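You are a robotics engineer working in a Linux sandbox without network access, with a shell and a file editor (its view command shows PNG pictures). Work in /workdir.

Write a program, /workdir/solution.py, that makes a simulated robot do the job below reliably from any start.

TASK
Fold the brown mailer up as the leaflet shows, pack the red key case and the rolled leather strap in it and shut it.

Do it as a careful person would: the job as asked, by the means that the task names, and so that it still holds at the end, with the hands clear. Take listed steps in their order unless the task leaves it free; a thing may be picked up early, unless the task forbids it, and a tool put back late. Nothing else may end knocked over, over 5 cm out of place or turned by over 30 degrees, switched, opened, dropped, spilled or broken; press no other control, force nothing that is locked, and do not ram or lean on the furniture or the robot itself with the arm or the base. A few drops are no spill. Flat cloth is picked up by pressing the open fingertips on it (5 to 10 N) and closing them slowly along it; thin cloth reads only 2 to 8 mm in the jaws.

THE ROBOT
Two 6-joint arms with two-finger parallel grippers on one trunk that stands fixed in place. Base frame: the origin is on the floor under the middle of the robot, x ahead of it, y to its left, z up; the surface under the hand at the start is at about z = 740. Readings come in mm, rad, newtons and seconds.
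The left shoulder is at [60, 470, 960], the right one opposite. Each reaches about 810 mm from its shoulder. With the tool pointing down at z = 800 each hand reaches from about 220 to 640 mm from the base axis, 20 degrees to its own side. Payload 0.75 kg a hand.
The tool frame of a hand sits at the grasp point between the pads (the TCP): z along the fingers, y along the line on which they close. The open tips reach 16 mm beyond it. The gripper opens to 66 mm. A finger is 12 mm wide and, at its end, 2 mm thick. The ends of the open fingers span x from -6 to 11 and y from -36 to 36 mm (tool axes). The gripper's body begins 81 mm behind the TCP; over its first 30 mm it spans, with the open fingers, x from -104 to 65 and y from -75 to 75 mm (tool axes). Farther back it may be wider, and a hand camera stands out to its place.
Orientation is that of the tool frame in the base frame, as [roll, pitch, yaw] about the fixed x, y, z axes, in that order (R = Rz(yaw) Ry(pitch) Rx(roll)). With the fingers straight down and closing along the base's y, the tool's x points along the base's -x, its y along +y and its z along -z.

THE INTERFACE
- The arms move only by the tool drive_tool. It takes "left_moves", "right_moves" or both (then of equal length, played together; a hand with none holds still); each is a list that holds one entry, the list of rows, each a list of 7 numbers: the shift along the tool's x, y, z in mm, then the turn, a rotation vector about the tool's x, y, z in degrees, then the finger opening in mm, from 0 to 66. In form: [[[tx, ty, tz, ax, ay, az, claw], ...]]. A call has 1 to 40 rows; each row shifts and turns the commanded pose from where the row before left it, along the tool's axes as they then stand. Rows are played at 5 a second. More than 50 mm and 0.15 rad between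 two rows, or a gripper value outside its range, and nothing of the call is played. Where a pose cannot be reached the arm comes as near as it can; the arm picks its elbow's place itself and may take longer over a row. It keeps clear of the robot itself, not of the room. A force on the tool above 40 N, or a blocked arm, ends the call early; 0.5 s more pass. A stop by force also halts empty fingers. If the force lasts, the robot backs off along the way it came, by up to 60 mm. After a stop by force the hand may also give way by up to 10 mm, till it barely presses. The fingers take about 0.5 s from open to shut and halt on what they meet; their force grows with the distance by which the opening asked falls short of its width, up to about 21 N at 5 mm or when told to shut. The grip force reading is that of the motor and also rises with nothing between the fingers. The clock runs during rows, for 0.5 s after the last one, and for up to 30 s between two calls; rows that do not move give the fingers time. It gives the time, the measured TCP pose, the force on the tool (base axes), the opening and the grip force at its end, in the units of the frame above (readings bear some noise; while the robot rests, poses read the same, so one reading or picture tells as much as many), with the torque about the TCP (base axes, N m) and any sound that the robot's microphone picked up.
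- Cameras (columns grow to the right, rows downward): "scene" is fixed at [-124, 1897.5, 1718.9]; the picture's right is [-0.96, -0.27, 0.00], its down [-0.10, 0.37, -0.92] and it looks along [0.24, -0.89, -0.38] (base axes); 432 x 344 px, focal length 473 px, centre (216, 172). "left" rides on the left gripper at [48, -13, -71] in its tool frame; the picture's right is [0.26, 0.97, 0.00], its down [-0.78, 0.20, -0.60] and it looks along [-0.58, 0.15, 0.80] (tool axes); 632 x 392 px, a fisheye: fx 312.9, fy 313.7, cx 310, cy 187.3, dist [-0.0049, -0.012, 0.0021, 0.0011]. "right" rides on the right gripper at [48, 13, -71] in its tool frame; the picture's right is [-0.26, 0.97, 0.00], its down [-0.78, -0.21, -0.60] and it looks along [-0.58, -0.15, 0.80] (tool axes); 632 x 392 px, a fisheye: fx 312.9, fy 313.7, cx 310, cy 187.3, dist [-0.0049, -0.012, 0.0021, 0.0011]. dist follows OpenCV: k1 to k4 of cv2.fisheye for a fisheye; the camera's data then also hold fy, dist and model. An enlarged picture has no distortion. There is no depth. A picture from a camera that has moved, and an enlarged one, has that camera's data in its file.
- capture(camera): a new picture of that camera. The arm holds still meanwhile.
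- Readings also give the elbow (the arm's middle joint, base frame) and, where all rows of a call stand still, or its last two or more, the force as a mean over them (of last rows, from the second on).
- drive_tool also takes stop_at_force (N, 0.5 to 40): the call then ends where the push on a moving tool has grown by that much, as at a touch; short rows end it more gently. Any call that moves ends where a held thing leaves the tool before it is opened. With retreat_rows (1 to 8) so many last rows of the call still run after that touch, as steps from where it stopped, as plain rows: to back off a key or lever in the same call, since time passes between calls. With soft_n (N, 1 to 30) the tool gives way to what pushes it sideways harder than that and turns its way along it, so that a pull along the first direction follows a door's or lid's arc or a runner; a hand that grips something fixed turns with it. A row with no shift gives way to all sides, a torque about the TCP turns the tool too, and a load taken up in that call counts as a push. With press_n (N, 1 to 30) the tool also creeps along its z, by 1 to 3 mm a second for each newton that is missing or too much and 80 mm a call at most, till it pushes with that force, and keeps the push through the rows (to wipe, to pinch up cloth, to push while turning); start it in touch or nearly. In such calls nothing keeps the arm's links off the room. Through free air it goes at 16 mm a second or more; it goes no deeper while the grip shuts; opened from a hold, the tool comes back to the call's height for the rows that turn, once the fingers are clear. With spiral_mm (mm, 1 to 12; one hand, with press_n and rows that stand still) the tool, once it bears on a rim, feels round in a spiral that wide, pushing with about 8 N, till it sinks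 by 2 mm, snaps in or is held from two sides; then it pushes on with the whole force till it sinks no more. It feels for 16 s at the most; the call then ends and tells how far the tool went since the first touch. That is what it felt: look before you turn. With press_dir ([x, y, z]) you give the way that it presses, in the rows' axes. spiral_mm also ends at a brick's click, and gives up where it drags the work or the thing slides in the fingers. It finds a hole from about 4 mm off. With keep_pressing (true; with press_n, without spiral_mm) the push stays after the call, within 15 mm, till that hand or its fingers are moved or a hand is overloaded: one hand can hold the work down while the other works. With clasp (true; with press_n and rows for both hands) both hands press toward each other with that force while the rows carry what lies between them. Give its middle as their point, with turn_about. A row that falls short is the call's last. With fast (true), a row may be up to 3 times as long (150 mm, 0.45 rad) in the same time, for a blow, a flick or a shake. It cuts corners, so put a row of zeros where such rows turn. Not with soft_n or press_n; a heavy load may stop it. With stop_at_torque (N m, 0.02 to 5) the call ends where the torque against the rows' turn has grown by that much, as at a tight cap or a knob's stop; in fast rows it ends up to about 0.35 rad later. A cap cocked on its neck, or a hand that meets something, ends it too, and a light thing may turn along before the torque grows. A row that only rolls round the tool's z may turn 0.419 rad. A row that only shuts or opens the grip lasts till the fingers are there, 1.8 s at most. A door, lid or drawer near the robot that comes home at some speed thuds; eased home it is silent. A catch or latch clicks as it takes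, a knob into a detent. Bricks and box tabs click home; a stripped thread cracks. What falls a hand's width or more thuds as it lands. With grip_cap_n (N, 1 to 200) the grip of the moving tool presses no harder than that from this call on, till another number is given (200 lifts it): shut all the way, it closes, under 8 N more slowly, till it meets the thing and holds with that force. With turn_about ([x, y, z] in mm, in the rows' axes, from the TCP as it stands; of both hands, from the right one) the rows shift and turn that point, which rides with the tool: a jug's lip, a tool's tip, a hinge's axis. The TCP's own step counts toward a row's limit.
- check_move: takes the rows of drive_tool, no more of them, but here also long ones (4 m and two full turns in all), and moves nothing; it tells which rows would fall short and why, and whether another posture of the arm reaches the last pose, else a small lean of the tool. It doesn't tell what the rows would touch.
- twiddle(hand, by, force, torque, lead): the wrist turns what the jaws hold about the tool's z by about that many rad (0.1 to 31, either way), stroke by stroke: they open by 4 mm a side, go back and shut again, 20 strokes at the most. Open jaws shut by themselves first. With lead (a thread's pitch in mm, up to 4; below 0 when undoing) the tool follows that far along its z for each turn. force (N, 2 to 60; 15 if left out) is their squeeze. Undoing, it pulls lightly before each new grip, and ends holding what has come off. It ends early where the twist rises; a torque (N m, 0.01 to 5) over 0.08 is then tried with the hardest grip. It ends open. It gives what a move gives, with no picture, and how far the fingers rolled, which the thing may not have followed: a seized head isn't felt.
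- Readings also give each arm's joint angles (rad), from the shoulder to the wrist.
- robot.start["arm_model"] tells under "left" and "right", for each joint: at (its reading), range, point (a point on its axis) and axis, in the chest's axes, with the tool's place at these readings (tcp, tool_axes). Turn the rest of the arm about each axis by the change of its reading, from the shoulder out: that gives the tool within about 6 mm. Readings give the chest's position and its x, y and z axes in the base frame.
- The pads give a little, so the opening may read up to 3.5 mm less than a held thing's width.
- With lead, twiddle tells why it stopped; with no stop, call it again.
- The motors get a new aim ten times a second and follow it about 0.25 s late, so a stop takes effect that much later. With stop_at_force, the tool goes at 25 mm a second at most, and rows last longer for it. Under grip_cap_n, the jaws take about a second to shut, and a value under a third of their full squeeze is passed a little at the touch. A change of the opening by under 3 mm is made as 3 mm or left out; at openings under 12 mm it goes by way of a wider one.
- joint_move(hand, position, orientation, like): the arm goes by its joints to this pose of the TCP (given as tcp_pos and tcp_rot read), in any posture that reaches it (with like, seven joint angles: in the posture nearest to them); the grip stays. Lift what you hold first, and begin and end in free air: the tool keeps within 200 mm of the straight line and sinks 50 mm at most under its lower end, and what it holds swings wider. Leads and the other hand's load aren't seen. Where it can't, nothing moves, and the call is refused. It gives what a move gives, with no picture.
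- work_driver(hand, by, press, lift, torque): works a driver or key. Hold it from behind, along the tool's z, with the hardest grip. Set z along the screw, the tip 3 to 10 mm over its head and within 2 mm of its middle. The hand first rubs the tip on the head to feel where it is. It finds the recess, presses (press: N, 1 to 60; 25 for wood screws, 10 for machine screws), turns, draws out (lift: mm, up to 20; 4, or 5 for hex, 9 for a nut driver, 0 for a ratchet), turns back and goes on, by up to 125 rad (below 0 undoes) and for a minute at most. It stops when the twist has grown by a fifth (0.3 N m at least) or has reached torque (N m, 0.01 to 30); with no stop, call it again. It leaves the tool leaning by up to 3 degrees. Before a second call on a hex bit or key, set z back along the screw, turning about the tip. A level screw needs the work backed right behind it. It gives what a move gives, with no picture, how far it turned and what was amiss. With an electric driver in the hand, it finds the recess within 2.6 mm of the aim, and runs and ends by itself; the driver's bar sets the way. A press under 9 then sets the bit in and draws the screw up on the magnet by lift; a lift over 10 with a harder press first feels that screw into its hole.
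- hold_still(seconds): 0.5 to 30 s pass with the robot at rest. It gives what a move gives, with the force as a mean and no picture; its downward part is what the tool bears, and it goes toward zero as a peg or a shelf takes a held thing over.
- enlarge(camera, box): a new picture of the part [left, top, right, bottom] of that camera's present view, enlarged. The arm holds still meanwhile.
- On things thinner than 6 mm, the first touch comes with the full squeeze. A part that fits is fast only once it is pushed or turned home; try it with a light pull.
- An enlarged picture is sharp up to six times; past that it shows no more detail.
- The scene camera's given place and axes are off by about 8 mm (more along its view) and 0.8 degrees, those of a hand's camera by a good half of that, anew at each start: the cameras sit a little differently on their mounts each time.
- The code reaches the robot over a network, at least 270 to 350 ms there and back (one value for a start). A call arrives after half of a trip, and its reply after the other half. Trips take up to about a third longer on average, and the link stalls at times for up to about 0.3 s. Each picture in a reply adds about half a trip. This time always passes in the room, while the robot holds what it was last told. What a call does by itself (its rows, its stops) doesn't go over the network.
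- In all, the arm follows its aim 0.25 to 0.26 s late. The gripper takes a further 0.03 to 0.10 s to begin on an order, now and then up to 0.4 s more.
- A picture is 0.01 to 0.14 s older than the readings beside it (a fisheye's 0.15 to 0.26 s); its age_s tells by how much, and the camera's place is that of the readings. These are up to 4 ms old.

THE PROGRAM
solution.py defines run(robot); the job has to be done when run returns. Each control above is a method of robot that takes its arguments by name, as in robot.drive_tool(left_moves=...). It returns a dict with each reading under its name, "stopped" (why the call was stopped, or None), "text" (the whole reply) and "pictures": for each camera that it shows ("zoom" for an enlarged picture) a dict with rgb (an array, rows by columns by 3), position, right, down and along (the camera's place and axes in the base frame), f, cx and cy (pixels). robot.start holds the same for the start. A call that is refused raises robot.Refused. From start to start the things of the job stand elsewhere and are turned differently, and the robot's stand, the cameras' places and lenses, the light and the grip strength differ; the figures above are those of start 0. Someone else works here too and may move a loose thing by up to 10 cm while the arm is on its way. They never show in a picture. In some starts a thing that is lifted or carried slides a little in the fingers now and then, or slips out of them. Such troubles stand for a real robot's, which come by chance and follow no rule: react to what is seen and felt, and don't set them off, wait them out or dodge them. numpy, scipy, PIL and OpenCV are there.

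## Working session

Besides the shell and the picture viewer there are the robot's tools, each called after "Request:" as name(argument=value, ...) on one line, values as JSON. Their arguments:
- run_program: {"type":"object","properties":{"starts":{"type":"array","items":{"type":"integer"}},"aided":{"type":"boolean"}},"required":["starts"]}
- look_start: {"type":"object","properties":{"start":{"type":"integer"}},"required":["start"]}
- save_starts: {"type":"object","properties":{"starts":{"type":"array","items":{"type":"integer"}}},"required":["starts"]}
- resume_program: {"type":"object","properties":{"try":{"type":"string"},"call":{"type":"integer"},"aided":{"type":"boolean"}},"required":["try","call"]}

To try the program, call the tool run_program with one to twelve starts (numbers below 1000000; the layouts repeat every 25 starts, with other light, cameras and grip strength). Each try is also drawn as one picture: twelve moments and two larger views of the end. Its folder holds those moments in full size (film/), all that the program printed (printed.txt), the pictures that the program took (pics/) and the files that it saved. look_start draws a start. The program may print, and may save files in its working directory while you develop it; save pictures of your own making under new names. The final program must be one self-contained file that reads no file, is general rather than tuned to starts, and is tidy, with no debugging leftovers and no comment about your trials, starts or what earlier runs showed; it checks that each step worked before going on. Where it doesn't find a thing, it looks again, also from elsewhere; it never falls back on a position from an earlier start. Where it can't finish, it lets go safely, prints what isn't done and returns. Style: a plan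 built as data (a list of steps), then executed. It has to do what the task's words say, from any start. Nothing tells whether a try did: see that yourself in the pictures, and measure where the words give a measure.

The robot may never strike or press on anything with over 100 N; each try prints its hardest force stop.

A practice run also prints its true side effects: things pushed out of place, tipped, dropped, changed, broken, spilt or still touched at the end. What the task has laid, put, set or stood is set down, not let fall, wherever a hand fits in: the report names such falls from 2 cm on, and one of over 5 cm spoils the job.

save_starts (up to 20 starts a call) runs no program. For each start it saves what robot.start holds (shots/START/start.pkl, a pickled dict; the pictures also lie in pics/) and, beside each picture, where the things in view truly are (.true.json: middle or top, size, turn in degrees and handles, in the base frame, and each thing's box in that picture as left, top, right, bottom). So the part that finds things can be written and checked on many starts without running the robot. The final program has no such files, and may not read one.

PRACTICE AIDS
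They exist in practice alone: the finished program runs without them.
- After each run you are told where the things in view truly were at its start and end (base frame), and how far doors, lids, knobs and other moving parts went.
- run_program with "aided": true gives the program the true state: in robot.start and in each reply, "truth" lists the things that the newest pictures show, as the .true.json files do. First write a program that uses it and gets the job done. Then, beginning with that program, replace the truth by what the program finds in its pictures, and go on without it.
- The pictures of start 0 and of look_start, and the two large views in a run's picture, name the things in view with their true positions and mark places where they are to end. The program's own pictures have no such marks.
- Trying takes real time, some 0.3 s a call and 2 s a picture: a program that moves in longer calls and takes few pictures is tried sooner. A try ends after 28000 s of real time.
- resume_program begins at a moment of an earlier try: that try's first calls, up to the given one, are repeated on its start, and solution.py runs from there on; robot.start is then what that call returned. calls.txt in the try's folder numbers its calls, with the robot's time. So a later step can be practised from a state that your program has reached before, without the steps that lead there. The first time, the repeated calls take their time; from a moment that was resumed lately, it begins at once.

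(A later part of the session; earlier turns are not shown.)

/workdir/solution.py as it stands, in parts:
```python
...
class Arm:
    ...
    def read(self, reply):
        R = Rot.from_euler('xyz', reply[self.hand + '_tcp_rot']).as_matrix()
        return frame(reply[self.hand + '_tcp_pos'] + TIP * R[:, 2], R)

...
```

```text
truly, at the start (base frame, mm): brown mailer middle [375.0, -94.0, 741.0], turned -119.0 degrees; red key case middle [396.0, -429.0, 748.0], turned 41.0 degrees; brown mailer inside top [378.0, -96.0, 743.0], turned -119.0 degrees; rolled leather strap middle [420.0, 283.0, 751.0], turned -90.0 degrees; brown mailer right lid wing middle [474.0, -264.0, 741.0], turned to 0.0 degrees (shut 90.0, open 0.0); brown mailer right back ear middle [395.0, -230.0, 741.0], turned to 0.0 degrees (shut 90.0, open 0.0); brown mailer left front ear middle [354.0, 42.0, 741.0], turned to -0.0 degrees (shut 90.0, open 0.0); brown mailer left outer wall middle [433.0, 11.0, 741.0], turned to -0.0 degrees (shut 90.0, open 0.0); brown mailer lid middle [523.0, -177.0, 741.0], turned to -0.0 degrees (shut 90.0, open 0.0); brown mailer left wall top middle [450.0, 41.0, 741.0], turned to 0.0 degrees (shut 90.0, open 0.0); brown mailer tuck flap middle [593.0, -216.0, 741.0], turned to -0.0 degrees (shut 90.0, open 0.0); brown mailer front wall middle [300.0, -53.0, 741.0], turned to 0.0 degrees (shut 90.0, open 0.0); brown mailer left inner wall middle [467.0, 71.0, 741.0], turned to 0.0 degrees (shut 90.0, open 0.0); brown mailer back wall middle [450.0, -136.0, 741.0], turned to -0.0 degrees (shut 90.0, open 0.0); brown mailer right wall top middle [299.0, -229.0, 741.0], turned to 0.0 degrees (shut 90.0, open 0.0); brown mailer right inner wall middle [283.0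, -259.0, 741.0], turned to 0.0 degrees (shut 90.0, open 0.0)
truly, at the end (base frame, mm): brown mailer right wall top middle [377.0, -101.0, 804.0], turned to 93.2 degrees (shut 90.0, open 0.0); brown mailer left wall top middle [375.0, 69.0, 804.0], turned to 92.3 degrees (shut 90.0, open 0.0); brown mailer right outer wall middle [377.0, -104.0, 773.0], turned to 89.6 degrees (shut 90.0, open 0.0); brown mailer right lid wing middle [378.0, -92.0, 779.0], turned to 92.5 degrees (shut 90.0, open 0.0); brown mailer right inner wall middle [377.0, -97.0, 773.0], turned to 86.1 degrees (shut 90.0, open 0.0); brown mailer left outer wall middle [375.0, 73.0, 773.0], turned to 89.6 degrees (shut 90.0, open 0.0); brown mailer left lid wing middle [376.0, 60.0, 779.0], turned to 92.6 degrees (shut 90.0, open 0.0); brown mailer left inner wall middle [375.0, 66.0, 773.0], turned to 87.1 degrees (shut 90.0, open 0.0); brown mailer lid middle [376.0, -16.0, 802.0], turned to 91.3 degrees (shut 90.0, open 0.0); brown mailer front wall middle [322.0, -16.0, 773.0], turned to 89.3 degrees (shut 90.0, open 0.0)
truly, parts that move: brown mailer right lid wing turns from 90 (shut) to 0 (open) degrees: 0 at the start, 0 to 172 on the way, 92.5 at the end; brown mailer right back ear turns from 90 (shut) to 0 (open) degrees: 0 at the start, -37 to 172 on the way, 89.5 at the end; brown mailer left front ear turns from 90 (shut) to 0 (open) degrees: -0 at the start, -37.1 to 172 on the way, 89.5 at the end; brown mailer left outer wall turns from 90 (shut) to 0 (open) degrees: -0 at the start, -0 to 90.5 on the way, 89.6 at the end; brown mailer lid turns from 90 (shut) to 0 (open) degrees: -0 at the start, -1.2 to 91.4 on the way, 91.3 at the end; brown mailer left wall top turns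 from 90 (shut) to 0 (open) degrees: 0 at the start, 0 to 94.2 on the way, 92.3 at the end; brown mailer tuck flap turns from 90 (shut) to 0 (open) degrees: -0 at the start, -0.3 to 130.7 on the way, 88.3 at the end; brown mailer front wall turns from 90 (shut) to 0 (open) degrees: 0 at the start, 0 to 150 on the way, 89.3 at the end
lay the blank square: not done yet
roll the left side over its ears: not done yet
The mailer is folded, packed and shut.

start 152516: the program ran to its end; ended at 1017 s after 453 calls; force stops 0; side effects: none; picture: runs/084_start152516/film.png
truly, at the start (base frame, mm): brown mailer middle [367.0, -99.0, 741.0], turned -127.0 degrees; red key case middle [331.0, -417.0, 748.0], turned 5.0 degrees; brown mailer inside top [370.0, -101.0, 743.0], turned -127.0 degrees; rolled leather strap middle [370.0, 283.0, 751.0], turned -90.0 degrees; brown mailer right back ear middle [370.0, -236.0, 741.0], turned to 0.0 degrees (shut 90.0, open 0.0); brown mailer right outer wall middle [296.0, -195.0, 741.0], turned to -0.0 degrees (shut 90.0, open 0.0); brown mailer right wall top middle [275.0, -223.0, 741.0], turned to 0.0 degrees (shut 90.0, open 0.0); brown mailer right inner wall middle [254.0, -251.0, 741.0], turned to 0.0 degrees (shut 90.0, open 0.0); brown mailer right lid wing middle [444.0, -281.0, 741.0], turned to 0.0 degrees (shut 90.0, open 0.0); brown mailer back wall middle [436.0, -150.0, 741.0], turned to -0.0 degrees (shut 90.0, open 0.0); brown mailer right front ear middle [235.0, -136.0, 741.0], turned to -0.0 degrees (shut 90.0, open 0.0); brown mailer lid middle [503.0, -200.0, 741.0], turned to -0.0 degrees (shut 90.0, open 0.0); brown mailer front wall middle [299.0, -48.0, 741.0], turned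 to 0.0 degrees (shut 90.0, open 0.0); brown mailer left front ear middle [364.0, 38.0, 741.0], turned to -0.0 degrees (shut 90.0, open 0.0); brown mailer tuck flap middle [568.0, -248.0, 741.0], turned to -0.0 degrees (shut 90.0, open 0.0); brown mailer left outer wall middle [439.0, -3.0, 741.0], turned to -0.0 degrees (shut 90.0, open 0.0)
truly, at the end (base frame, mm): brown mailer right wall top middle [377.0, -96.0, 804.0], turned to 93.3 degrees (shut 90.0, open 0.0); brown mailer left wall top middle [384.0, 74.0, 804.0], turned to 92.4 degrees (shut 90.0, open 0.0); brown mailer right outer wall middle [377.0, -99.0, 773.0], turned to 89.6 degrees (shut 90.0, open 0.0); brown mailer right lid wing middle [379.0, -87.0, 779.0], turned to 92.7 degrees (shut 90.0, open 0.0); brown mailer right inner wall middle [378.0, -92.0, 773.0], turned to 86.0 degrees (shut 90.0, open 0.0); brown mailer left outer wall middle [384.0, 78.0, 773.0], turned to 89.6 degrees (shut 90.0, open 0.0); brown mailer left lid wing middle [385.0, 65.0, 779.0], turned to 93.1 degrees (shut 90.0, open 0.0); brown mailer left inner wall middle [384.0, 71.0, 773.0], turned to 86.9 degrees (shut 90.0, open 0.0); brown mailer lid middle [381.0, -11.0, 802.0], turned to 91.4 degrees (shut 90.0, open 0.0); brown mailer front wall middle [326.0, -9.0, 773.0], turned to 89.3 degrees (shut 90.0, open 0.0)
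truly, parts that move: brown mailer right back ear turns from 90 (shut) to 0 (open) degrees: 0 at the start, -37 to 172 on the way, 89.5 at the end; brown mailer right outer wall turns from 90 (shut) to 0 (open) degrees: -0 at the start, -0 to 90.5 on the way, 89.6 at the end; brown mailer right wall top turns from 90 (shut) to 0 (open) degrees: 0 at the start, 0 to 99.1 on the way, 93.3 at the end; brown mailer right inner wall turns from 90 (shut) to 0 (open) degrees: 0 at the start, 0 to 110.7 on the way, 86 at the end; brown mailer right lid wing turns from 90 (shut) to 0 (open) degrees: 0 at the start, -0.4 to 172 on the way, 92.7 at the end; brown mailer back wall turns from 90 (shut) to 0 (open) degrees: -0 at the start, -0 to 150 on the way, 91.1 at the end; brown mailer right front ear turns from 90 (shut) to 0 (open) degrees: -0 at the start, -37.3 to 172 on the way, 89.5 at the end; brown mailer lid turns from 90 (shut) to 0 (open) degrees: -0 at the start, -1.3 to 91.4 on the way, 91.4 at the end
lay the blank square: not done yet
The mailer is folded, packed and shut.

start 263642: the program ran to its end; ended at 1067 s after 473 calls; force stops 0; side effects: none; picture: runs/084_start263642/film.png
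truly, at the start (base frame, mm): brown mailer middle [402.0, -122.0, 741.0], turned -109.0 degrees; red key case middle [422.0, -403.0, 748.0], turned -108.0 degrees; brown mailer inside top [406.0, -124.0, 743.0], turned -109.0 degrees; rolled leather strap middle [420.0, 283.0, 751.0], turned -90.0 degrees; brown mailer right wall top middle [352.0, -269.0, 741.0], turned to 0.0 degrees (shut 90.0, open 0.0); brown mailer right inner wall middle [341.0, -301.0, 741.0], turned to 0.0 degrees (shut 90.0, open 0.0); brown mailer right outer wall middle [363.0, -236.0, 741.0], turned to -0.0 degrees (shut 90.0, open 0.0); brown mailer left front ear middle [358.0, 8.0, 741.0], turned to -0.0 degrees (shut 90.0, open 0.0); brown mailer right back ear middle [446.0, -252.0, 741.0], turned to 0.0 degrees (shut 90.0, open 0.0); brown mailer right front ear middle [287.0, -198.0, 741.0], turned to -0.0 degrees (shut 90.0, open 0.0); brown mailer left inner wall middle [464.0, 57.0, 741.0], turned to 0.0 degrees (shut 90.0, open 0.0); brown mailer left wall top middle [453.0, 24.0, 741.0], turned to 0.0 degrees (shut 90.0, open 0.0); brown mailer left outer wall middle [441.0, -9.0, 741.0], turned to -0.0 degrees (shut 90.0, open 0.0); brown mailer right lid wing middle [530.0, -272.0, 741.0], turned to 0.0 degrees (shut 90.0, open 0.0); brown mailer front wall middle [322.0, -94.0, 741.0], turned to 0.0 degrees (shut 90.0, open 0.0); brown mailer back wall middle [483.0, -150.0, 741.0], turned to -0.0 degrees (shut 90.0, open 0.0)
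truly, at the end (base frame, mm): brown mailer right wall top middle [383.0, -94.0, 804.0], turned to 93.3 degrees (shut 90.0, open 0.0); brown mailer left wall top middle [383.0, 76.0, 804.0], turned to 92.3 degrees (shut 90.0, open 0.0); brown mailer right outer wall middle [383.0, -98.0, 773.0], turned to 89.6 degrees (shut 90.0, open 0.0); brown mailer left outer wall middle [383.0, 79.0, 773.0], turned to 89.6 degrees (shut 90.0, open 0.0); brown mailer right lid wing middle [384.0, -85.0, 779.0], turned to 92.8 degrees (shut 90.0, open 0.0); brown mailer right inner wall middle [383.0, -91.0, 773.0], turned to 86.1 degrees (shut 90.0, open 0.0); brown mailer left lid wing middle [384.0, 67.0, 779.0], turned to 92.8 degrees (shut 90.0, open 0.0); brown mailer left inner wall middle [383.0, 72.0, 773.0], turned to 87.0 degrees (shut 90.0, open 0.0); brown mailer front wall middle [329.0, -9.0, 773.0], turned to 89.2 degrees (shut 90.0, open 0.0); brown mailer lid middle [384.0, -9.0, 802.0], turned to 91.3 degrees (shut 90.0, open 0.0)
truly, parts that move: brown mailer right wall top turns from 90 (shut) to 0 (open) degrees: 0 at the start, 0 to 99.2 on the way, 93.3 at the end; brown mailer right inner wall turns from 90 (shut) to 0 (open) degrees: 0 at the start, 0 to 109.8 on the way, 86.1 at the end; brown mailer right outer wall turns from 90 (shut) to 0 (open) degrees: -0 at the start, -0 to 90.5 on the way, 89.6 at the end; brown mailer left front ear turns from 90 (shut) to 0 (open) degrees: -0 at the start, -36.4 to 172 on the way, 89.5 at the end; brown mailer right back ear turns from 90 (shut) to 0 (open) degrees: 0 at the start, -36.4 to 172 on the way, 89.5 at the end; brown mailer right front ear turns from 90 (shut) to 0 (open) degrees: -0 at the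 start, -37.4 to 172 on the way, 89.5 at the end; brown mailer left inner wall turns from 90 (shut) to 0 (open) degrees: 0 at the start, 0 to 111.5 on the way, 87 at the end; brown mailer left wall top turns from 90 (shut) to 0 (open) degrees: 0 at the start, 0 to 94.3 on the way, 92.3 at the end
lift the right back ear: not done yet
The mailer is folded, packed and shut.

start 374768: the program ran to its end; ended at 1012 s after 441 calls; force stops 0; side effects: none; picture: runs/084_start374768/film.png
truly, at the start (base frame, mm): brown mailer middle [330.0, -47.0, 741.0], turned -90.0 degrees; red key case middle [389.0, -404.0, 748.0], turned -60.0 degrees; brown mailer inside top [334.0, -47.0, 743.0], turned -90.0 degrees; rolled leather strap middle [370.0, 283.0, 751.0], turned -90.0 degrees; brown mailer right inner wall middle [330.0, -236.0, 741.0], turned to 0.0 degrees (shut 90.0, open 0.0); brown mailer right wall top middle [330.0, -202.0, 741.0], turned to 0.0 degrees (shut 90.0, open 0.0); brown mailer right outer wall middle [330.0, -167.0, 741.0], turned to -0.0 degrees (shut 90.0, open 0.0); brown mailer right back ear middle [414.0, -156.0, 741.0], turned to 0.0 degrees (shut 90.0, open 0.0); brown mailer left outer wall middle [330.0, 73.0, 741.0], turned to -0.0 degrees (shut 90.0, open 0.0); brown mailer left wall top middle [330.0, 108.0, 741.0], turned to 0.0 degrees (shut 90.0, open 0.0); brown mailer left inner wall middle [330.0, 142.0, 741.0], turned to 0.0 degrees (shut 90.0, open 0.0); brown mailer right lid wing middle [500.0, -147.0, 741.0], turned to 0.0 degrees (shut 90.0, open 0.0); brown mailer right front ear middle [246.0, -156.0, 741.0], turned to -0.0 degrees (shut 90.0, open 0.0); brown mailer left back ear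 middle [414.0, 62.0, 741.0], turned to 0.0 degrees (shut 90.0, open 0.0); brown mailer left front ear middle [246.0, 62.0, 741.0], turned to -0.0 degrees (shut 90.0, open 0.0); brown mailer back wall middle [416.0, -47.0, 741.0], turned to -0.0 degrees (shut 90.0, open 0.0)
truly, at the end (base frame, mm): brown mailer right wall top middle [380.0, -92.0, 804.0], turned to 93.3 degrees (shut 90.0, open 0.0); brown mailer left wall top middle [387.0, 78.0, 804.0], turned to 92.4 degrees (shut 90.0, open 0.0); brown mailer right outer wall middle [380.0, -96.0, 773.0], turned to 89.6 degrees (shut 90.0, open 0.0); brown mailer right lid wing middle [382.0, -83.0, 779.0], turned to 92.1 degrees (shut 90.0, open 0.0); brown mailer right inner wall middle [380.0, -88.0, 773.0], turned to 86.0 degrees (shut 90.0, open 0.0); brown mailer left outer wall middle [387.0, 81.0, 773.0], turned to 89.6 degrees (shut 90.0, open 0.0); brown mailer left lid wing middle [387.0, 69.0, 779.0], turned to 92.1 degrees (shut 90.0, open 0.0); brown mailer left inner wall middle [386.0, 74.0, 773.0], turned to 87.0 degrees (shut 90.0, open 0.0); brown mailer lid middle [384.0, -7.0, 802.0], turned to 91.4 degrees (shut 90.0, open 0.0); brown mailer front wall middle [329.0, -5.0, 773.0], turned to 89.3 degrees (shut 90.0, open 0.0)
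truly, parts that move: brown mailer right inner wall turns from 90 (shut) to 0 (open) degrees: 0 at the start, 0 to 109.8 on the way, 86 at the end; brown mailer right wall top turns from 90 (shut) to 0 (open) degrees: 0 at the start, 0 to 99.2 on the way, 93.3 at the end; brown mailer right outer wall turns from 90 (shut) to 0 (open) degrees: -0 at the start, -0 to 90.5 on the way, 89.6 at the end; brown mailer right back ear turns from 90 (shut) to 0 (open) degrees: 0 at the start, -37 to 172 on the way, 89.5 at the end; brown mailer left outer wall turns from 90 (shut) to 0 (open) degrees: -0 at the start, -0 to 90.5 on the way, 89.6 at the end; brown mailer left wall top turns from 90 (shut) to 0 (open) degrees: 0 at the start, 0 to 94.2 on the way, 92.4 at the end; brown mailer left inner wall turns from 90 (shut) to 0 (open) degrees: 0 at the start, 0 to 110.8 on the way, 87 at the end; brown mailer right lid wing turns from 90 (shut) to 0 (open) degrees: 0 at the start, -0.3 to 172 on the way, 92.1 at the end
The mailer is folded, packed and shut.

start 485894: the program ran to its end; ended at 987 s after 446 calls; force stops 0; side effects: none; picture: runs/084_start485894/film.png
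truly, at the start (base frame, mm): brown mailer middle [385.0, -118.0, 741.0], turned -116.0 degrees; red key case middle [390.0, -359.0, 748.0], turned 15.0 degrees; brown mailer inside top [389.0, -120.0, 743.0], turned -116.0 degrees; rolled leather strap middle [370.0, 283.0, 751.0], turned -90.0 degrees; brown mailer right back ear middle [414.0, -253.0, 741.0], turned to 0.0 degrees (shut 90.0, open 0.0); brown mailer right outer wall middle [333.0, -227.0, 741.0], turned to -0.0 degrees (shut 90.0, open 0.0); brown mailer right wall top middle [318.0, -258.0, 741.0], turned to 0.0 degrees (shut 90.0, open 0.0); brown mailer right inner wall middle [303.0, -289.0, 741.0], turned to 0.0 degrees (shut 90.0, open 0.0); brown mailer right lid wing middle [495.0, -282.0, 741.0], turned to 0.0 degrees (shut 90.0, open 0.0); brown mailer back wall middle [462.0, -155.0, 741.0], turned to -0.0 degrees (shut 90.0, open 0.0); brown mailer left front ear middle [356.0, 16.0, 741.0], turned to -0.0 degrees (shut 90.0, open 0.0); brown mailer right front ear middle [262.0, -180.0, 741.0], turned to -0.0 degrees (shut 90.0, open 0.0); brown mailer lid middle [538.0, -192.0, 741.0], turned to -0.0 degrees (shut 90.0, open 0.0); brown mailer left wall top middle [452.0, 21.0, 741.0], turned to 0.0 degrees (shut 90.0, open 0.0); brown mailer left inner wall middle [467.0, 52.0, 741.0], turned to 0.0 degrees (shut 90.0, open 0.0); brown mailer left outer wall middle [437.0, -10.0, 741.0], turned to -0.0 degrees (shut 90.0, open 0.0)
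truly, at the end (base frame, mm): brown mailer right wall top middle [379.0, -106.0, 804.0], turned to 93.4 degrees (shut 90.0, open 0.0); brown mailer left wall top middle [377.0, 64.0, 804.0], turned to 92.1 degrees (shut 90.0, open 0.0); brown mailer right outer wall middle [379.0, -109.0, 773.0], turned to 89.6 degrees (shut 90.0, open 0.0); brown mailer left outer wall middle [377.0, 68.0, 773.0], turned to 89.6 degrees (shut 90.0, open 0.0); brown mailer right lid wing middle [380.0, -96.0, 779.0], turned to 93.9 degrees (shut 90.0, open 0.0); brown mailer right inner wall middle [379.0, -102.0, 773.0], turned to 85.9 degrees (shut 90.0, open 0.0); brown mailer left lid wing middle [378.0, 55.0, 779.0], turned to 93.3 degrees (shut 90.0, open 0.0); brown mailer left inner wall middle [377.0, 61.0, 773.0], turned to 87.3 degrees (shut 90.0, open 0.0); brown mailer front wall middle [324.0, -22.0, 773.0], turned to 89.4 degrees (shut 90.0, open 0.0); brown mailer lid middle [378.0, -21.0, 802.0], turned to 91.3 degrees (shut 90.0, open 0.0)
truly, parts that move: brown mailer right back ear turns from 90 (shut) to 0 (open) degrees: 0 at the start, -38.1 to 172 on the way, 89.5 at the end; brown mailer right outer wall turns from 90 (shut) to 0 (open) degrees: -0 at the start, -0 to 90.5 on the way, 89.6 at the end; brown mailer right wall top turns from 90 (shut) to 0 (open) degrees: 0 at the start, 0 to 99.2 on the way, 93.4 at the end; brown mailer right inner wall turns from 90 (shut) to 0 (open) degrees: 0 at the start, 0 to 109.9 on the way, 85.9 at the end; brown mailer right lid wing turns from 90 (shut) to 0 (open) degrees: 0 at the start, 0 to 172 on the way, 93.9 at the end; brown mailer back wall turns from 90 (shut) to 0 (open) degrees: -0 at the start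, -0 to 150.3 on the way, 91 at the end; brown mailer left front ear turns from 90 (shut) to 0 (open) degrees: -0 at the start, -37 to 172 on the way, 89.5 at the end; brown mailer right front ear turns from 90 (shut) to 0 (open) degrees: -0 at the start, -37 to 172 on the way, 89.5 at the end
The mailer is folded, packed and shut.

start 597020: the program ran to its end; ended at 1195 s after 512 calls; force stops 0; side effects: none; picture: runs/084_start597020/film.png
truly, at the start (base frame, mm): brown mailer middle [382.0, -94.0, 741.0], turned -99.0 degrees; red key case middle [352.0, -435.0, 748.0], turned 48.0 degrees; brown mailer inside top [386.0, -95.0, 743.0], turned -99.0 degrees; rolled leather strap middle [370.0, 283.0, 751.0], turned -90.0 degrees; brown mailer left inner wall middle [412.0, 93.0, 741.0], turned to 0.0 degrees (shut 90.0, open 0.0); brown mailer left wall top middle [407.0, 59.0, 741.0], turned to 0.0 degrees (shut 90.0, open 0.0); brown mailer left front ear middle [317.0, 27.0, 741.0], turned to -0.0 degrees (shut 90.0, open 0.0); brown mailer left outer wall middle [402.0, 25.0, 741.0], turned to -0.0 degrees (shut 90.0, open 0.0); brown mailer left back ear middle [483.0, 0.0, 741.0], turned to 0.0 degrees (shut 90.0, open 0.0); brown mailer front wall middle [298.0, -80.0, 741.0], turned to 0.0 degrees (shut 90.0, open 0.0); brown mailer back wall middle [467.0, -107.0, 741.0], turned to -0.0 degrees (shut 90.0, open 0.0); brown mailer left lid wing middle [566.0, -22.0, 741.0], turned to 0.0 degrees (shut 90.0, open 0.0); brown mailer right inner wall middle [352.0, -281.0, 741.0], turned to 0.0 degrees (shut 90.0, open 0.0); brown mailer right wall top middle [358.0, -247.0, 741.0], turned to 0.0 degrees (shut 90.0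, open 0.0); brown mailer right back ear middle [448.0, -215.0, 741.0], turned to 0.0 degrees (shut 90.0, open 0.0); brown mailer right outer wall middle [363.0, -212.0, 741.0], turned to -0.0 degrees (shut 90.0, open 0.0)
truly, at the end (base frame, mm): brown mailer right wall top middle [377.0, -107.0, 804.0], turned to 93.1 degrees (shut 90.0, open 0.0); brown mailer left wall top middle [378.0, 63.0, 804.0], turned to 92.6 degrees (shut 90.0, open 0.0); brown mailer right outer wall middle [377.0, -111.0, 773.0], turned to 89.6 degrees (shut 90.0, open 0.0); brown mailer left outer wall middle [378.0, 67.0, 773.0], turned to 89.6 degrees (shut 90.0, open 0.0); brown mailer right lid wing middle [378.0, -97.0, 779.0], turned to 93.8 degrees (shut 90.0, open 0.0); brown mailer right inner wall middle [377.0, -103.0, 773.0], turned to 86.2 degrees (shut 90.0, open 0.0); brown mailer left lid wing middle [379.0, 54.0, 779.0], turned to 93.3 degrees (shut 90.0, open 0.0); brown mailer left inner wall middle [378.0, 59.0, 773.0], turned to 86.7 degrees (shut 90.0, open 0.0); brown mailer front wall middle [323.0, -22.0, 773.0], turned to 89.3 degrees (shut 90.0, open 0.0); brown mailer lid middle [378.0, -22.0, 802.0], turned to 91.4 degrees (shut 90.0, open 0.0)
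truly, parts that move: brown mailer left inner wall turns from 90 (shut) to 0 (open) degrees: 0 at the start, 0 to 111.7 on the way, 86.7 at the end; brown mailer left wall top turns from 90 (shut) to 0 (open) degrees: 0 at the start, 0 to 94.2 on the way, 92.6 at the end; brown mailer left front ear turns from 90 (shut) to 0 (open) degrees: -0 at the start, -38.1 to 172 on the way, 89.5 at the end; brown mailer left outer wall turns from 90 (shut) to 0 (open) degrees: -0 at the start, -0 to 90.5 on the way, 89.6 at the end; brown mailer left back ear turns from 90 (shut) to 0 (open) degrees: 0 at the start, -36.6 to 172 on the way, 89.5 at the end; brown mailer front wall turns from 90 (shut) to 0 (open) degrees: 0 at the start, 0 to 150 on the way, 89.3 at the end; brown mailer back wall turns from 90 (shut) to 0 (open) degrees: -0 at the start, -0.1 to 149.6 on the way, 91.1 at the end; brown mailer left lid wing turns from 90 (shut) to 0 (open) degrees: 0 at the start, -12.8 to 172 on the way, 93.3 at the end
lift the left back ear: not done yet
lift the right front ear: not done yet
roll the left side over its ears: not done yet
The mailer is folded, packed and shut.

start 708146: the program ran to its end; ended at 1037 s after 459 calls; force stops 0; side effects: none; picture: runs/084_start708146/film.png
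truly, at the start (base frame, mm): brown mailer middle [327.0, -90.0, 741.0], turned -85.0 degrees; red key case middle [386.0, -374.0, 748.0], turned -114.0 degrees; brown mailer inside top [331.0, -89.0, 743.0], turned -85.0 degrees; rolled leather strap middle [370.0, 283.0, 751.0], turned -90.0 degrees; brown mailer right outer wall middle [338.0, -209.0, 741.0], turned to -0.0 degrees (shut 90.0, open 0.0); brown mailer right wall top middle [341.0, -244.0, 741.0], turned to 0.0 degrees (shut 90.0, open 0.0); brown mailer right back ear middle [421.0, -190.0, 741.0], turned to 0.0 degrees (shut 90.0, open 0.0); brown mailer right inner wall middle [344.0, -278.0, 741.0], turned to 0.0 degrees (shut 90.0, open 0.0); brown mailer left wall top middle [314.0, 65.0, 741.0], turned to 0.0 degrees (shut 90.0, open 0.0); brown mailer left outer wall middle [317.0, 30.0, 741.0], turned to -0.0 degrees (shut 90.0, open 0.0); brown mailer left inner wall middle [310.0, 99.0, 741.0], turned to 0.0 degrees (shut 90.0, open 0.0); brown mailer left front ear middle [234.0, 11.0, 741.0], turned to -0.0 degrees (shut 90.0, open 0.0); brown mailer right front ear middle [253.0, -205.0, 741.0], turned to -0.0 degrees (shut 90.0, open 0.0); brown mailer back wall middle [413.0, -82.0, 741.0], turned to -0.0 degrees (shut 90.0, open 0.0); brown mailer left back ear middle [401.0, 26.0, 741.0], turned to 0.0 degrees (shut 90.0, open 0.0); brown mailer right lid wing middle [505.0, -174.0, 741.0], turned to 0.0 degrees (shut 90.0, open 0.0)
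truly, at the end (base frame, mm): brown mailer right wall top middle [376.0, -97.0, 804.0], turned to 93.3 degrees (shut 90.0, open 0.0); brown mailer left wall top middle [380.0, 73.0, 804.0], turned to 92.5 degrees (shut 90.0, open 0.0); brown mailer right outer wall middle [376.0, -101.0, 773.0], turned to 89.6 degrees (shut 90.0, open 0.0); brown mailer right lid wing middle [378.0, -88.0, 779.0], turned to 92.8 degrees (shut 90.0, open 0.0); brown mailer right inner wall middle [376.0, -93.0, 773.0], turned to 86.0 degrees (shut 90.0, open 0.0); brown mailer left outer wall middle [380.0, 76.0, 773.0], turned to 89.6 degrees (shut 90.0, open 0.0); brown mailer left lid wing middle [380.0, 64.0, 779.0], turned to 92.7 degrees (shut 90.0, open 0.0); brown mailer left inner wall middle [379.0, 69.0, 773.0], turned to 86.8 degrees (shut 90.0, open 0.0); brown mailer lid middle [378.0, -12.0, 802.0], turned to 91.4 degrees (shut 90.0, open 0.0); brown mailer front wall middle [324.0, -11.0, 773.0], turned to 89.2 degrees (shut 90.0, open 0.0)
truly, parts that move: brown mailer right outer wall turns from 90 (shut) to 0 (open) degrees: -0 at the start, -0 to 90.5 on the way, 89.6 at the end; brown mailer right wall top turns from 90 (shut) to 0 (open) degrees: 0 at the start, 0 to 99.1 on the way, 93.3 at the end; brown mailer right back ear turns from 90 (shut) to 0 (open) degrees: 0 at the start, -37.4 to 172 on the way, 89.5 at the end; brown mailer right inner wall turns from 90 (shut) to 0 (open) degrees: 0 at the start, 0 to 110.3 on the way, 86 at the end; brown mailer left wall top turns from 90 (shut) to 0 (open) degrees: 0 at the start, 0 to 94.3 on the way, 92.5 at the end; brown mailer left outer wall turns from 90 (shut) to 0 (open) degrees: -0 at the start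, -0 to 90.5 on the way, 89.6 at the end; brown mailer left inner wall turns from 90 (shut) to 0 (open) degrees: 0 at the start, 0 to 110.6 on the way, 86.8 at the end; brown mailer left front ear turns from 90 (shut) to 0 (open) degrees: -0 at the start, -36.8 to 172 on the way, 89.5 at the end
The mailer is folded, packed and shut.

start 819273: the program ran to its end; ended at 958 s after 428 calls; force stops 0; side effects: none; picture: runs/084_start819273/film.png
truly, at the start (base frame, mm): brown mailer middle [343.0, -90.0, 741.0], turned -76.0 degrees; red key case middle [363.0, -431.0, 748.0], turned -175.0 degrees; brown mailer inside top [347.0, -89.0, 743.0], turned -76.0 degrees; rolled leather strap middle [370.0, 283.0, 751.0], turned -90.0 degrees; brown mailer right inner wall middle [389.0, -274.0, 741.0], turned to 0.0 degrees (shut 90.0, open 0.0); brown mailer right wall top middle [381.0, -241.0, 741.0], turned to 0.0 degrees (shut 90.0, open 0.0); brown mailer right outer wall middle [372.0, -207.0, 741.0], turned to -0.0 degrees (shut 90.0, open 0.0); brown mailer right front ear middle [288.0, -216.0, 741.0], turned to -0.0 degrees (shut 90.0, open 0.0); brown mailer left outer wall middle [315.0, 26.0, 741.0], turned to -0.0 degrees (shut 90.0, open 0.0); brown mailer left wall top middle [306.0, 60.0, 741.0], turned to 0.0 degrees (shut 90.0, open 0.0); brown mailer left back ear middle [399.0, 36.0, 741.0], turned to 0.0 degrees (shut 90.0, open 0.0); brown mailer left inner wall middle [298.0, 93.0, 741.0], turned to 0.0 degrees (shut 90.0, open 0.0); brown mailer left front ear middle [236.0, -5.0, 741.0], turned to -0.0 degrees (shut 90.0, open 0.0); brown mailer right back ear middle [451.0, -176.0, 741.0], turned to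 0.0 degrees (shut 90.0, open 0.0); brown mailer back wall middle [427.0, -70.0, 741.0], turned to -0.0 degrees (shut 90.0, open 0.0); brown mailer left lid wing middle [484.0, 48.0, 741.0], turned to 0.0 degrees (shut 90.0, open 0.0)
truly, at the end (base frame, mm): brown mailer right wall top middle [369.0, -99.0, 804.0], turned to 93.3 degrees (shut 90.0, open 0.0); brown mailer left wall top middle [371.0, 72.0, 804.0], turned to 92.4 degrees (shut 90.0, open 0.0); brown mailer right outer wall middle [369.0, -102.0, 773.0], turned to 89.6 degrees (shut 90.0, open 0.0); brown mailer left outer wall middle [371.0, 75.0, 773.0], turned to 89.6 degrees (shut 90.0, open 0.0); brown mailer right lid wing middle [370.0, -90.0, 779.0], turned to 92.5 degrees (shut 90.0, open 0.0); brown mailer right inner wall middle [369.0, -95.0, 773.0], turned to 86.0 degrees (shut 90.0, open 0.0); brown mailer left lid wing middle [372.0, 62.0, 779.0], turned to 92.5 degrees (shut 90.0, open 0.0); brown mailer left inner wall middle [371.0, 68.0, 773.0], turned to 86.9 degrees (shut 90.0, open 0.0); brown mailer lid middle [370.0, -14.0, 802.0], turned to 91.3 degrees (shut 90.0, open 0.0); brown mailer front wall middle [315.0, -13.0, 773.0], turned to 89.2 degrees (shut 90.0, open 0.0)
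truly, parts that move: brown mailer right inner wall turns from 90 (shut) to 0 (open) degrees: 0 at the start, 0 to 109.7 on the way, 86 at the end; brown mailer right wall top turns from 90 (shut) to 0 (open) degrees: 0 at the start, 0 to 99.4 on the way, 93.3 at the end; brown mailer right outer wall turns from 90 (shut) to 0 (open) degrees: -0 at the start, -0.1 to 90.5 on the way, 89.6 at the end; brown mailer right front ear turns from 90 (shut) to 0 (open) degrees: -0 at the start, -37 to 172 on the way, 89.5 at the end; brown mailer left outer wall turns from 90 (shut) to 0 (open) degrees: -0 at the start, -0 to 90.5 on the way, 89.6 at the end; brown mailer left wall top turns from 90 (shut) to 0 (open) degrees: 0 at the start, 0 to 94.3 on the way, 92.4 at the end; brown mailer left back ear turns from 90 (shut) to 0 (open) degrees: 0 at the start, -36.4 to 172 on the way, 89.5 at the end; brown mailer left inner wall turns from 90 (shut) to 0 (open) degrees: 0 at the start, 0 to 110.8 on the way, 86.9 at the end
The mailer is folded, packed and shut.

start 930399: the program ran to its end; ended at 1054 s after 456 calls; force stops 0; side effects: none; picture: runs/084_start930399/film.png
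truly, at the start (base frame, mm): brown mailer middle [314.0, -87.0, 741.0], turned -84.0 degrees; red key case middle [361.0, -377.0, 748.0], turned -26.0 degrees; brown mailer inside top [318.0, -86.0, 743.0], turned -84.0 degrees; rolled leather strap middle [370.0, 283.0, 751.0], turned -90.0 degrees; brown mailer right back ear middle [408.0, -186.0, 741.0], turned to 0.0 degrees (shut 90.0, open 0.0); brown mailer right wall top middle [329.0, -241.0, 741.0], turned to 0.0 degrees (shut 90.0, open 0.0); brown mailer right outer wall middle [326.0, -206.0, 741.0], turned to -0.0 degrees (shut 90.0, open 0.0); brown mailer right inner wall middle [333.0, -275.0, 741.0], turned to 0.0 degrees (shut 90.0, open 0.0); brown mailer right lid wing middle [493.0, -169.0, 741.0], turned to 0.0 degrees (shut 90.0, open 0.0); brown mailer left inner wall middle [294.0, 101.0, 741.0], turned to 0.0 degrees (shut 90.0, open 0.0); brown mailer left wall top middle [298.0, 67.0, 741.0], turned to 0.0 degrees (shut 90.0, open 0.0); brown mailer left outer wall middle [301.0, 33.0, 741.0], turned to -0.0 degrees (shut 90.0, open 0.0); brown mailer left back ear middle [386.0, 30.0, 741.0], turned to 0.0 degrees (shut 90.0, open 0.0); brown mailer back wall middle [399.0, -78.0, 741.0], turned to -0.0 degrees (shut 90.0, open 0.0); brown mailer right front ear middle [241.0, -204.0, 741.0], turned to -0.0 degrees (shut 90.0, open 0.0); brown mailer lid middle [482.0, -70.0, 741.0], turned to -0.0 degrees (shut 90.0, open 0.0)
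truly, at the end (base frame, mm): brown mailer right wall top middle [377.0, -107.0, 804.0], turned to 93.2 degrees (shut 90.0, open 0.0); brown mailer left wall top middle [378.0, 64.0, 804.0], turned to 92.2 degrees (shut 90.0, open 0.0); brown mailer right outer wall middle [377.0, -110.0, 773.0], turned to 89.6 degrees (shut 90.0, open 0.0); brown mailer right lid wing middle [378.0, -98.0, 779.0], turned to 92.4 degrees (shut 90.0, open 0.0); brown mailer left outer wall middle [378.0, 67.0, 773.0], turned to 89.6 degrees (shut 90.0, open 0.0); brown mailer right inner wall middle [377.0, -103.0, 773.0], turned to 86.2 degrees (shut 90.0, open 0.0); brown mailer left lid wing middle [379.0, 54.0, 779.0], turned to 93.5 degrees (shut 90.0, open 0.0); brown mailer left inner wall middle [378.0, 60.0, 773.0], turned to 87.1 degrees (shut 90.0, open 0.0); brown mailer lid middle [378.0, -22.0, 802.0], turned to 91.3 degrees (shut 90.0, open 0.0); brown mailer front wall middle [323.0, -21.0, 773.0], turned to 89.2 degrees (shut 90.0, open 0.0)
truly, parts that move: brown mailer right back ear turns from 90 (shut) to 0 (open) degrees: 0 at the start, -37.5 to 172 on the way, 89.5 at the end; brown mailer right wall top turns from 90 (shut) to 0 (open) degrees: 0 at the start, 0 to 99.1 on the way, 93.2 at the end; brown mailer right outer wall turns from 90 (shut) to 0 (open) degrees: -0 at the start, -0 to 90.5 on the way, 89.6 at the end; brown mailer right inner wall turns from 90 (shut) to 0 (open) degrees: 0 at the start, 0 to 108.5 on the way, 86.2 at the end; brown mailer right lid wing turns from 90 (shut) to 0 (open) degrees: 0 at the start, 0 to 172 on the way, 92.4 at the end; brown mailer left inner wall turns from 90 (shut) to 0 (open) degrees: 0 at the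 start, 0 to 111.5 on the way, 87.1 at the end; brown mailer left wall top turns from 90 (shut) to 0 (open) degrees: 0 at the start, 0 to 94.2 on the way, 92.2 at the end; brown mailer left outer wall turns from 90 (shut) to 0 (open) degrees: -0 at the start, -0 to 90.5 on the way, 89.6 at the end
pack the key case: the key case is not where it was
pack the key case: not done yet
The mailer is folded, packed and shut.
```

```bash
cd /workdir; python3 chk.py 084; cmp solution.py old/final_v4.py && cmp solution.py runs/084_start930399/solution.py && echo "solution.py is the tried version"; grep -n "open(\|pickle\|truth\|#dev" solution.py; grep -l "not done yet" runs/08[34]*/printed.txt | wc -l; grep -h "not done yet" runs/08[34]*/printed.txt | sed -E 's/(left|right|back|front) //g' | sort | uniq -c; grep -l "left the tool" runs/08[34]*/printed.txt | wc -l
```

```text
solution.py is the tried version
9
      2 lay the blank square: not done yet
      5 lift the ear: not done yet
      2 pack the key case: not done yet
      1 pack the leather strap: not done yet
      2 roll the side over its ears: not done yet
0
```

View /tmp/chk.png

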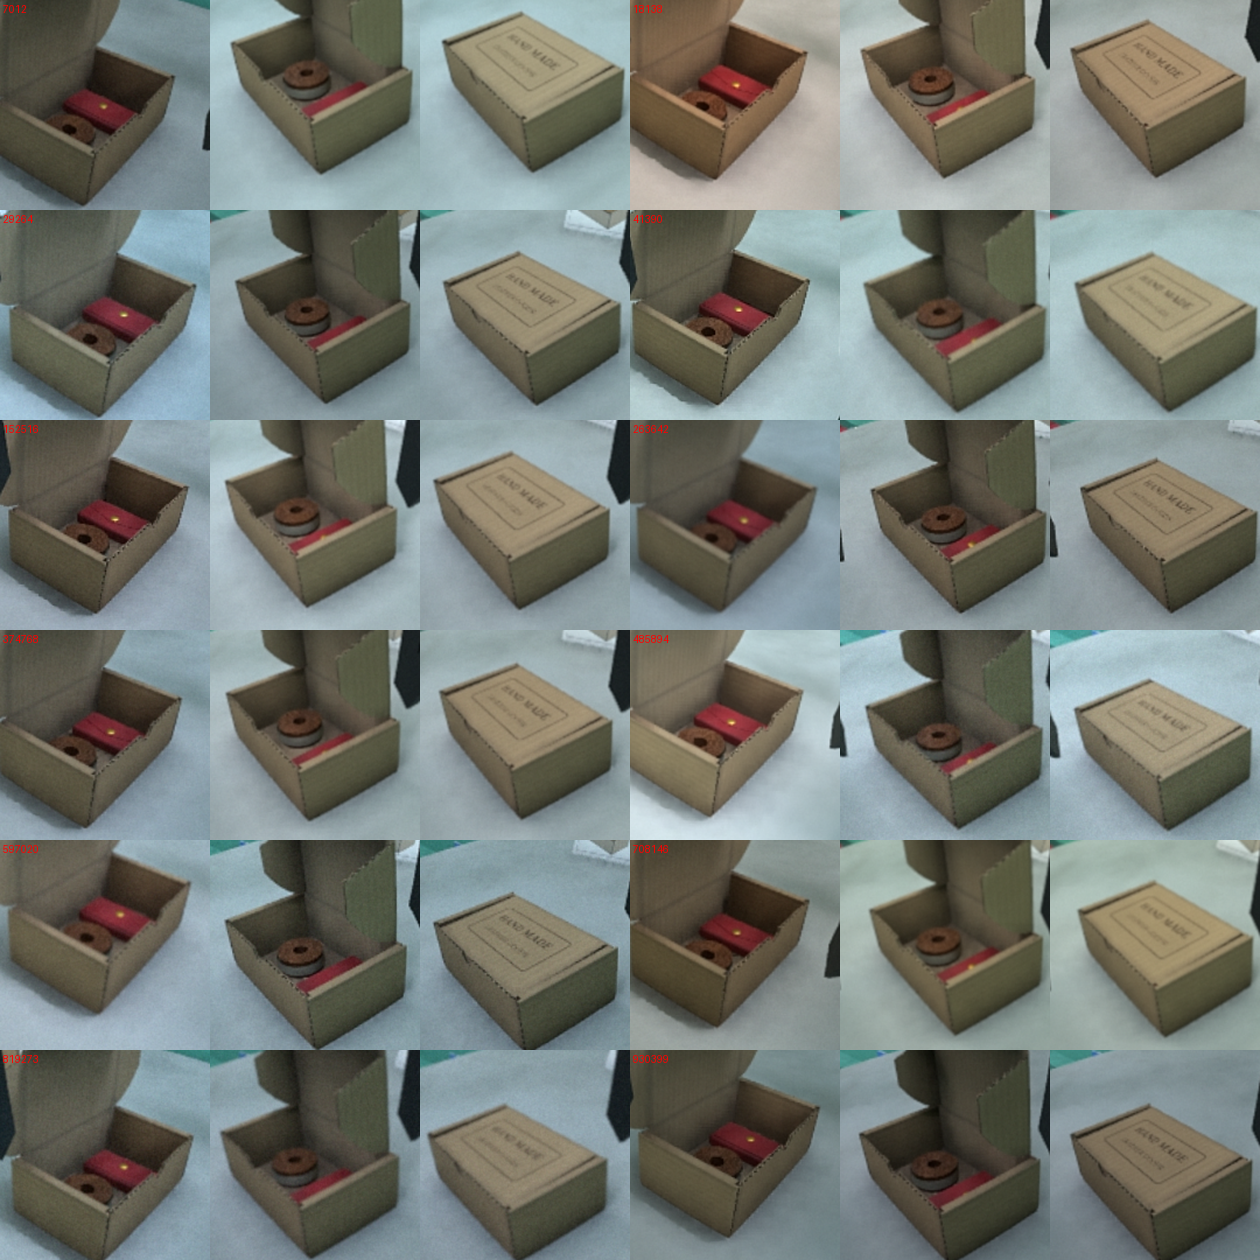

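```bash
cd /workdir && cmp solution.py old/final_v4.py && echo "identical to the tried version" && python3 -c "import ast;ast.parse(open('solution.py').read());print('parses')" && wc -l solution.py && echo "--- file reads / truth use / imports:" && grep -nE "open\(|pickle|truth|imread|np\.load|imwrite|\.save\(|^import|^from" solution.py
```

```text
identical to the tried version
parses
1483 solution.py
--- file reads / truth use / imports:
7:import contextlib
8:import functools
9:import itertools
10:import re
11:from typing import Callable, NamedTuple
13:import cv2
14:import numpy as np
15:from scipy.optimize import least_squares
16:from scipy.spatial.transform import Rotation as Rot
```

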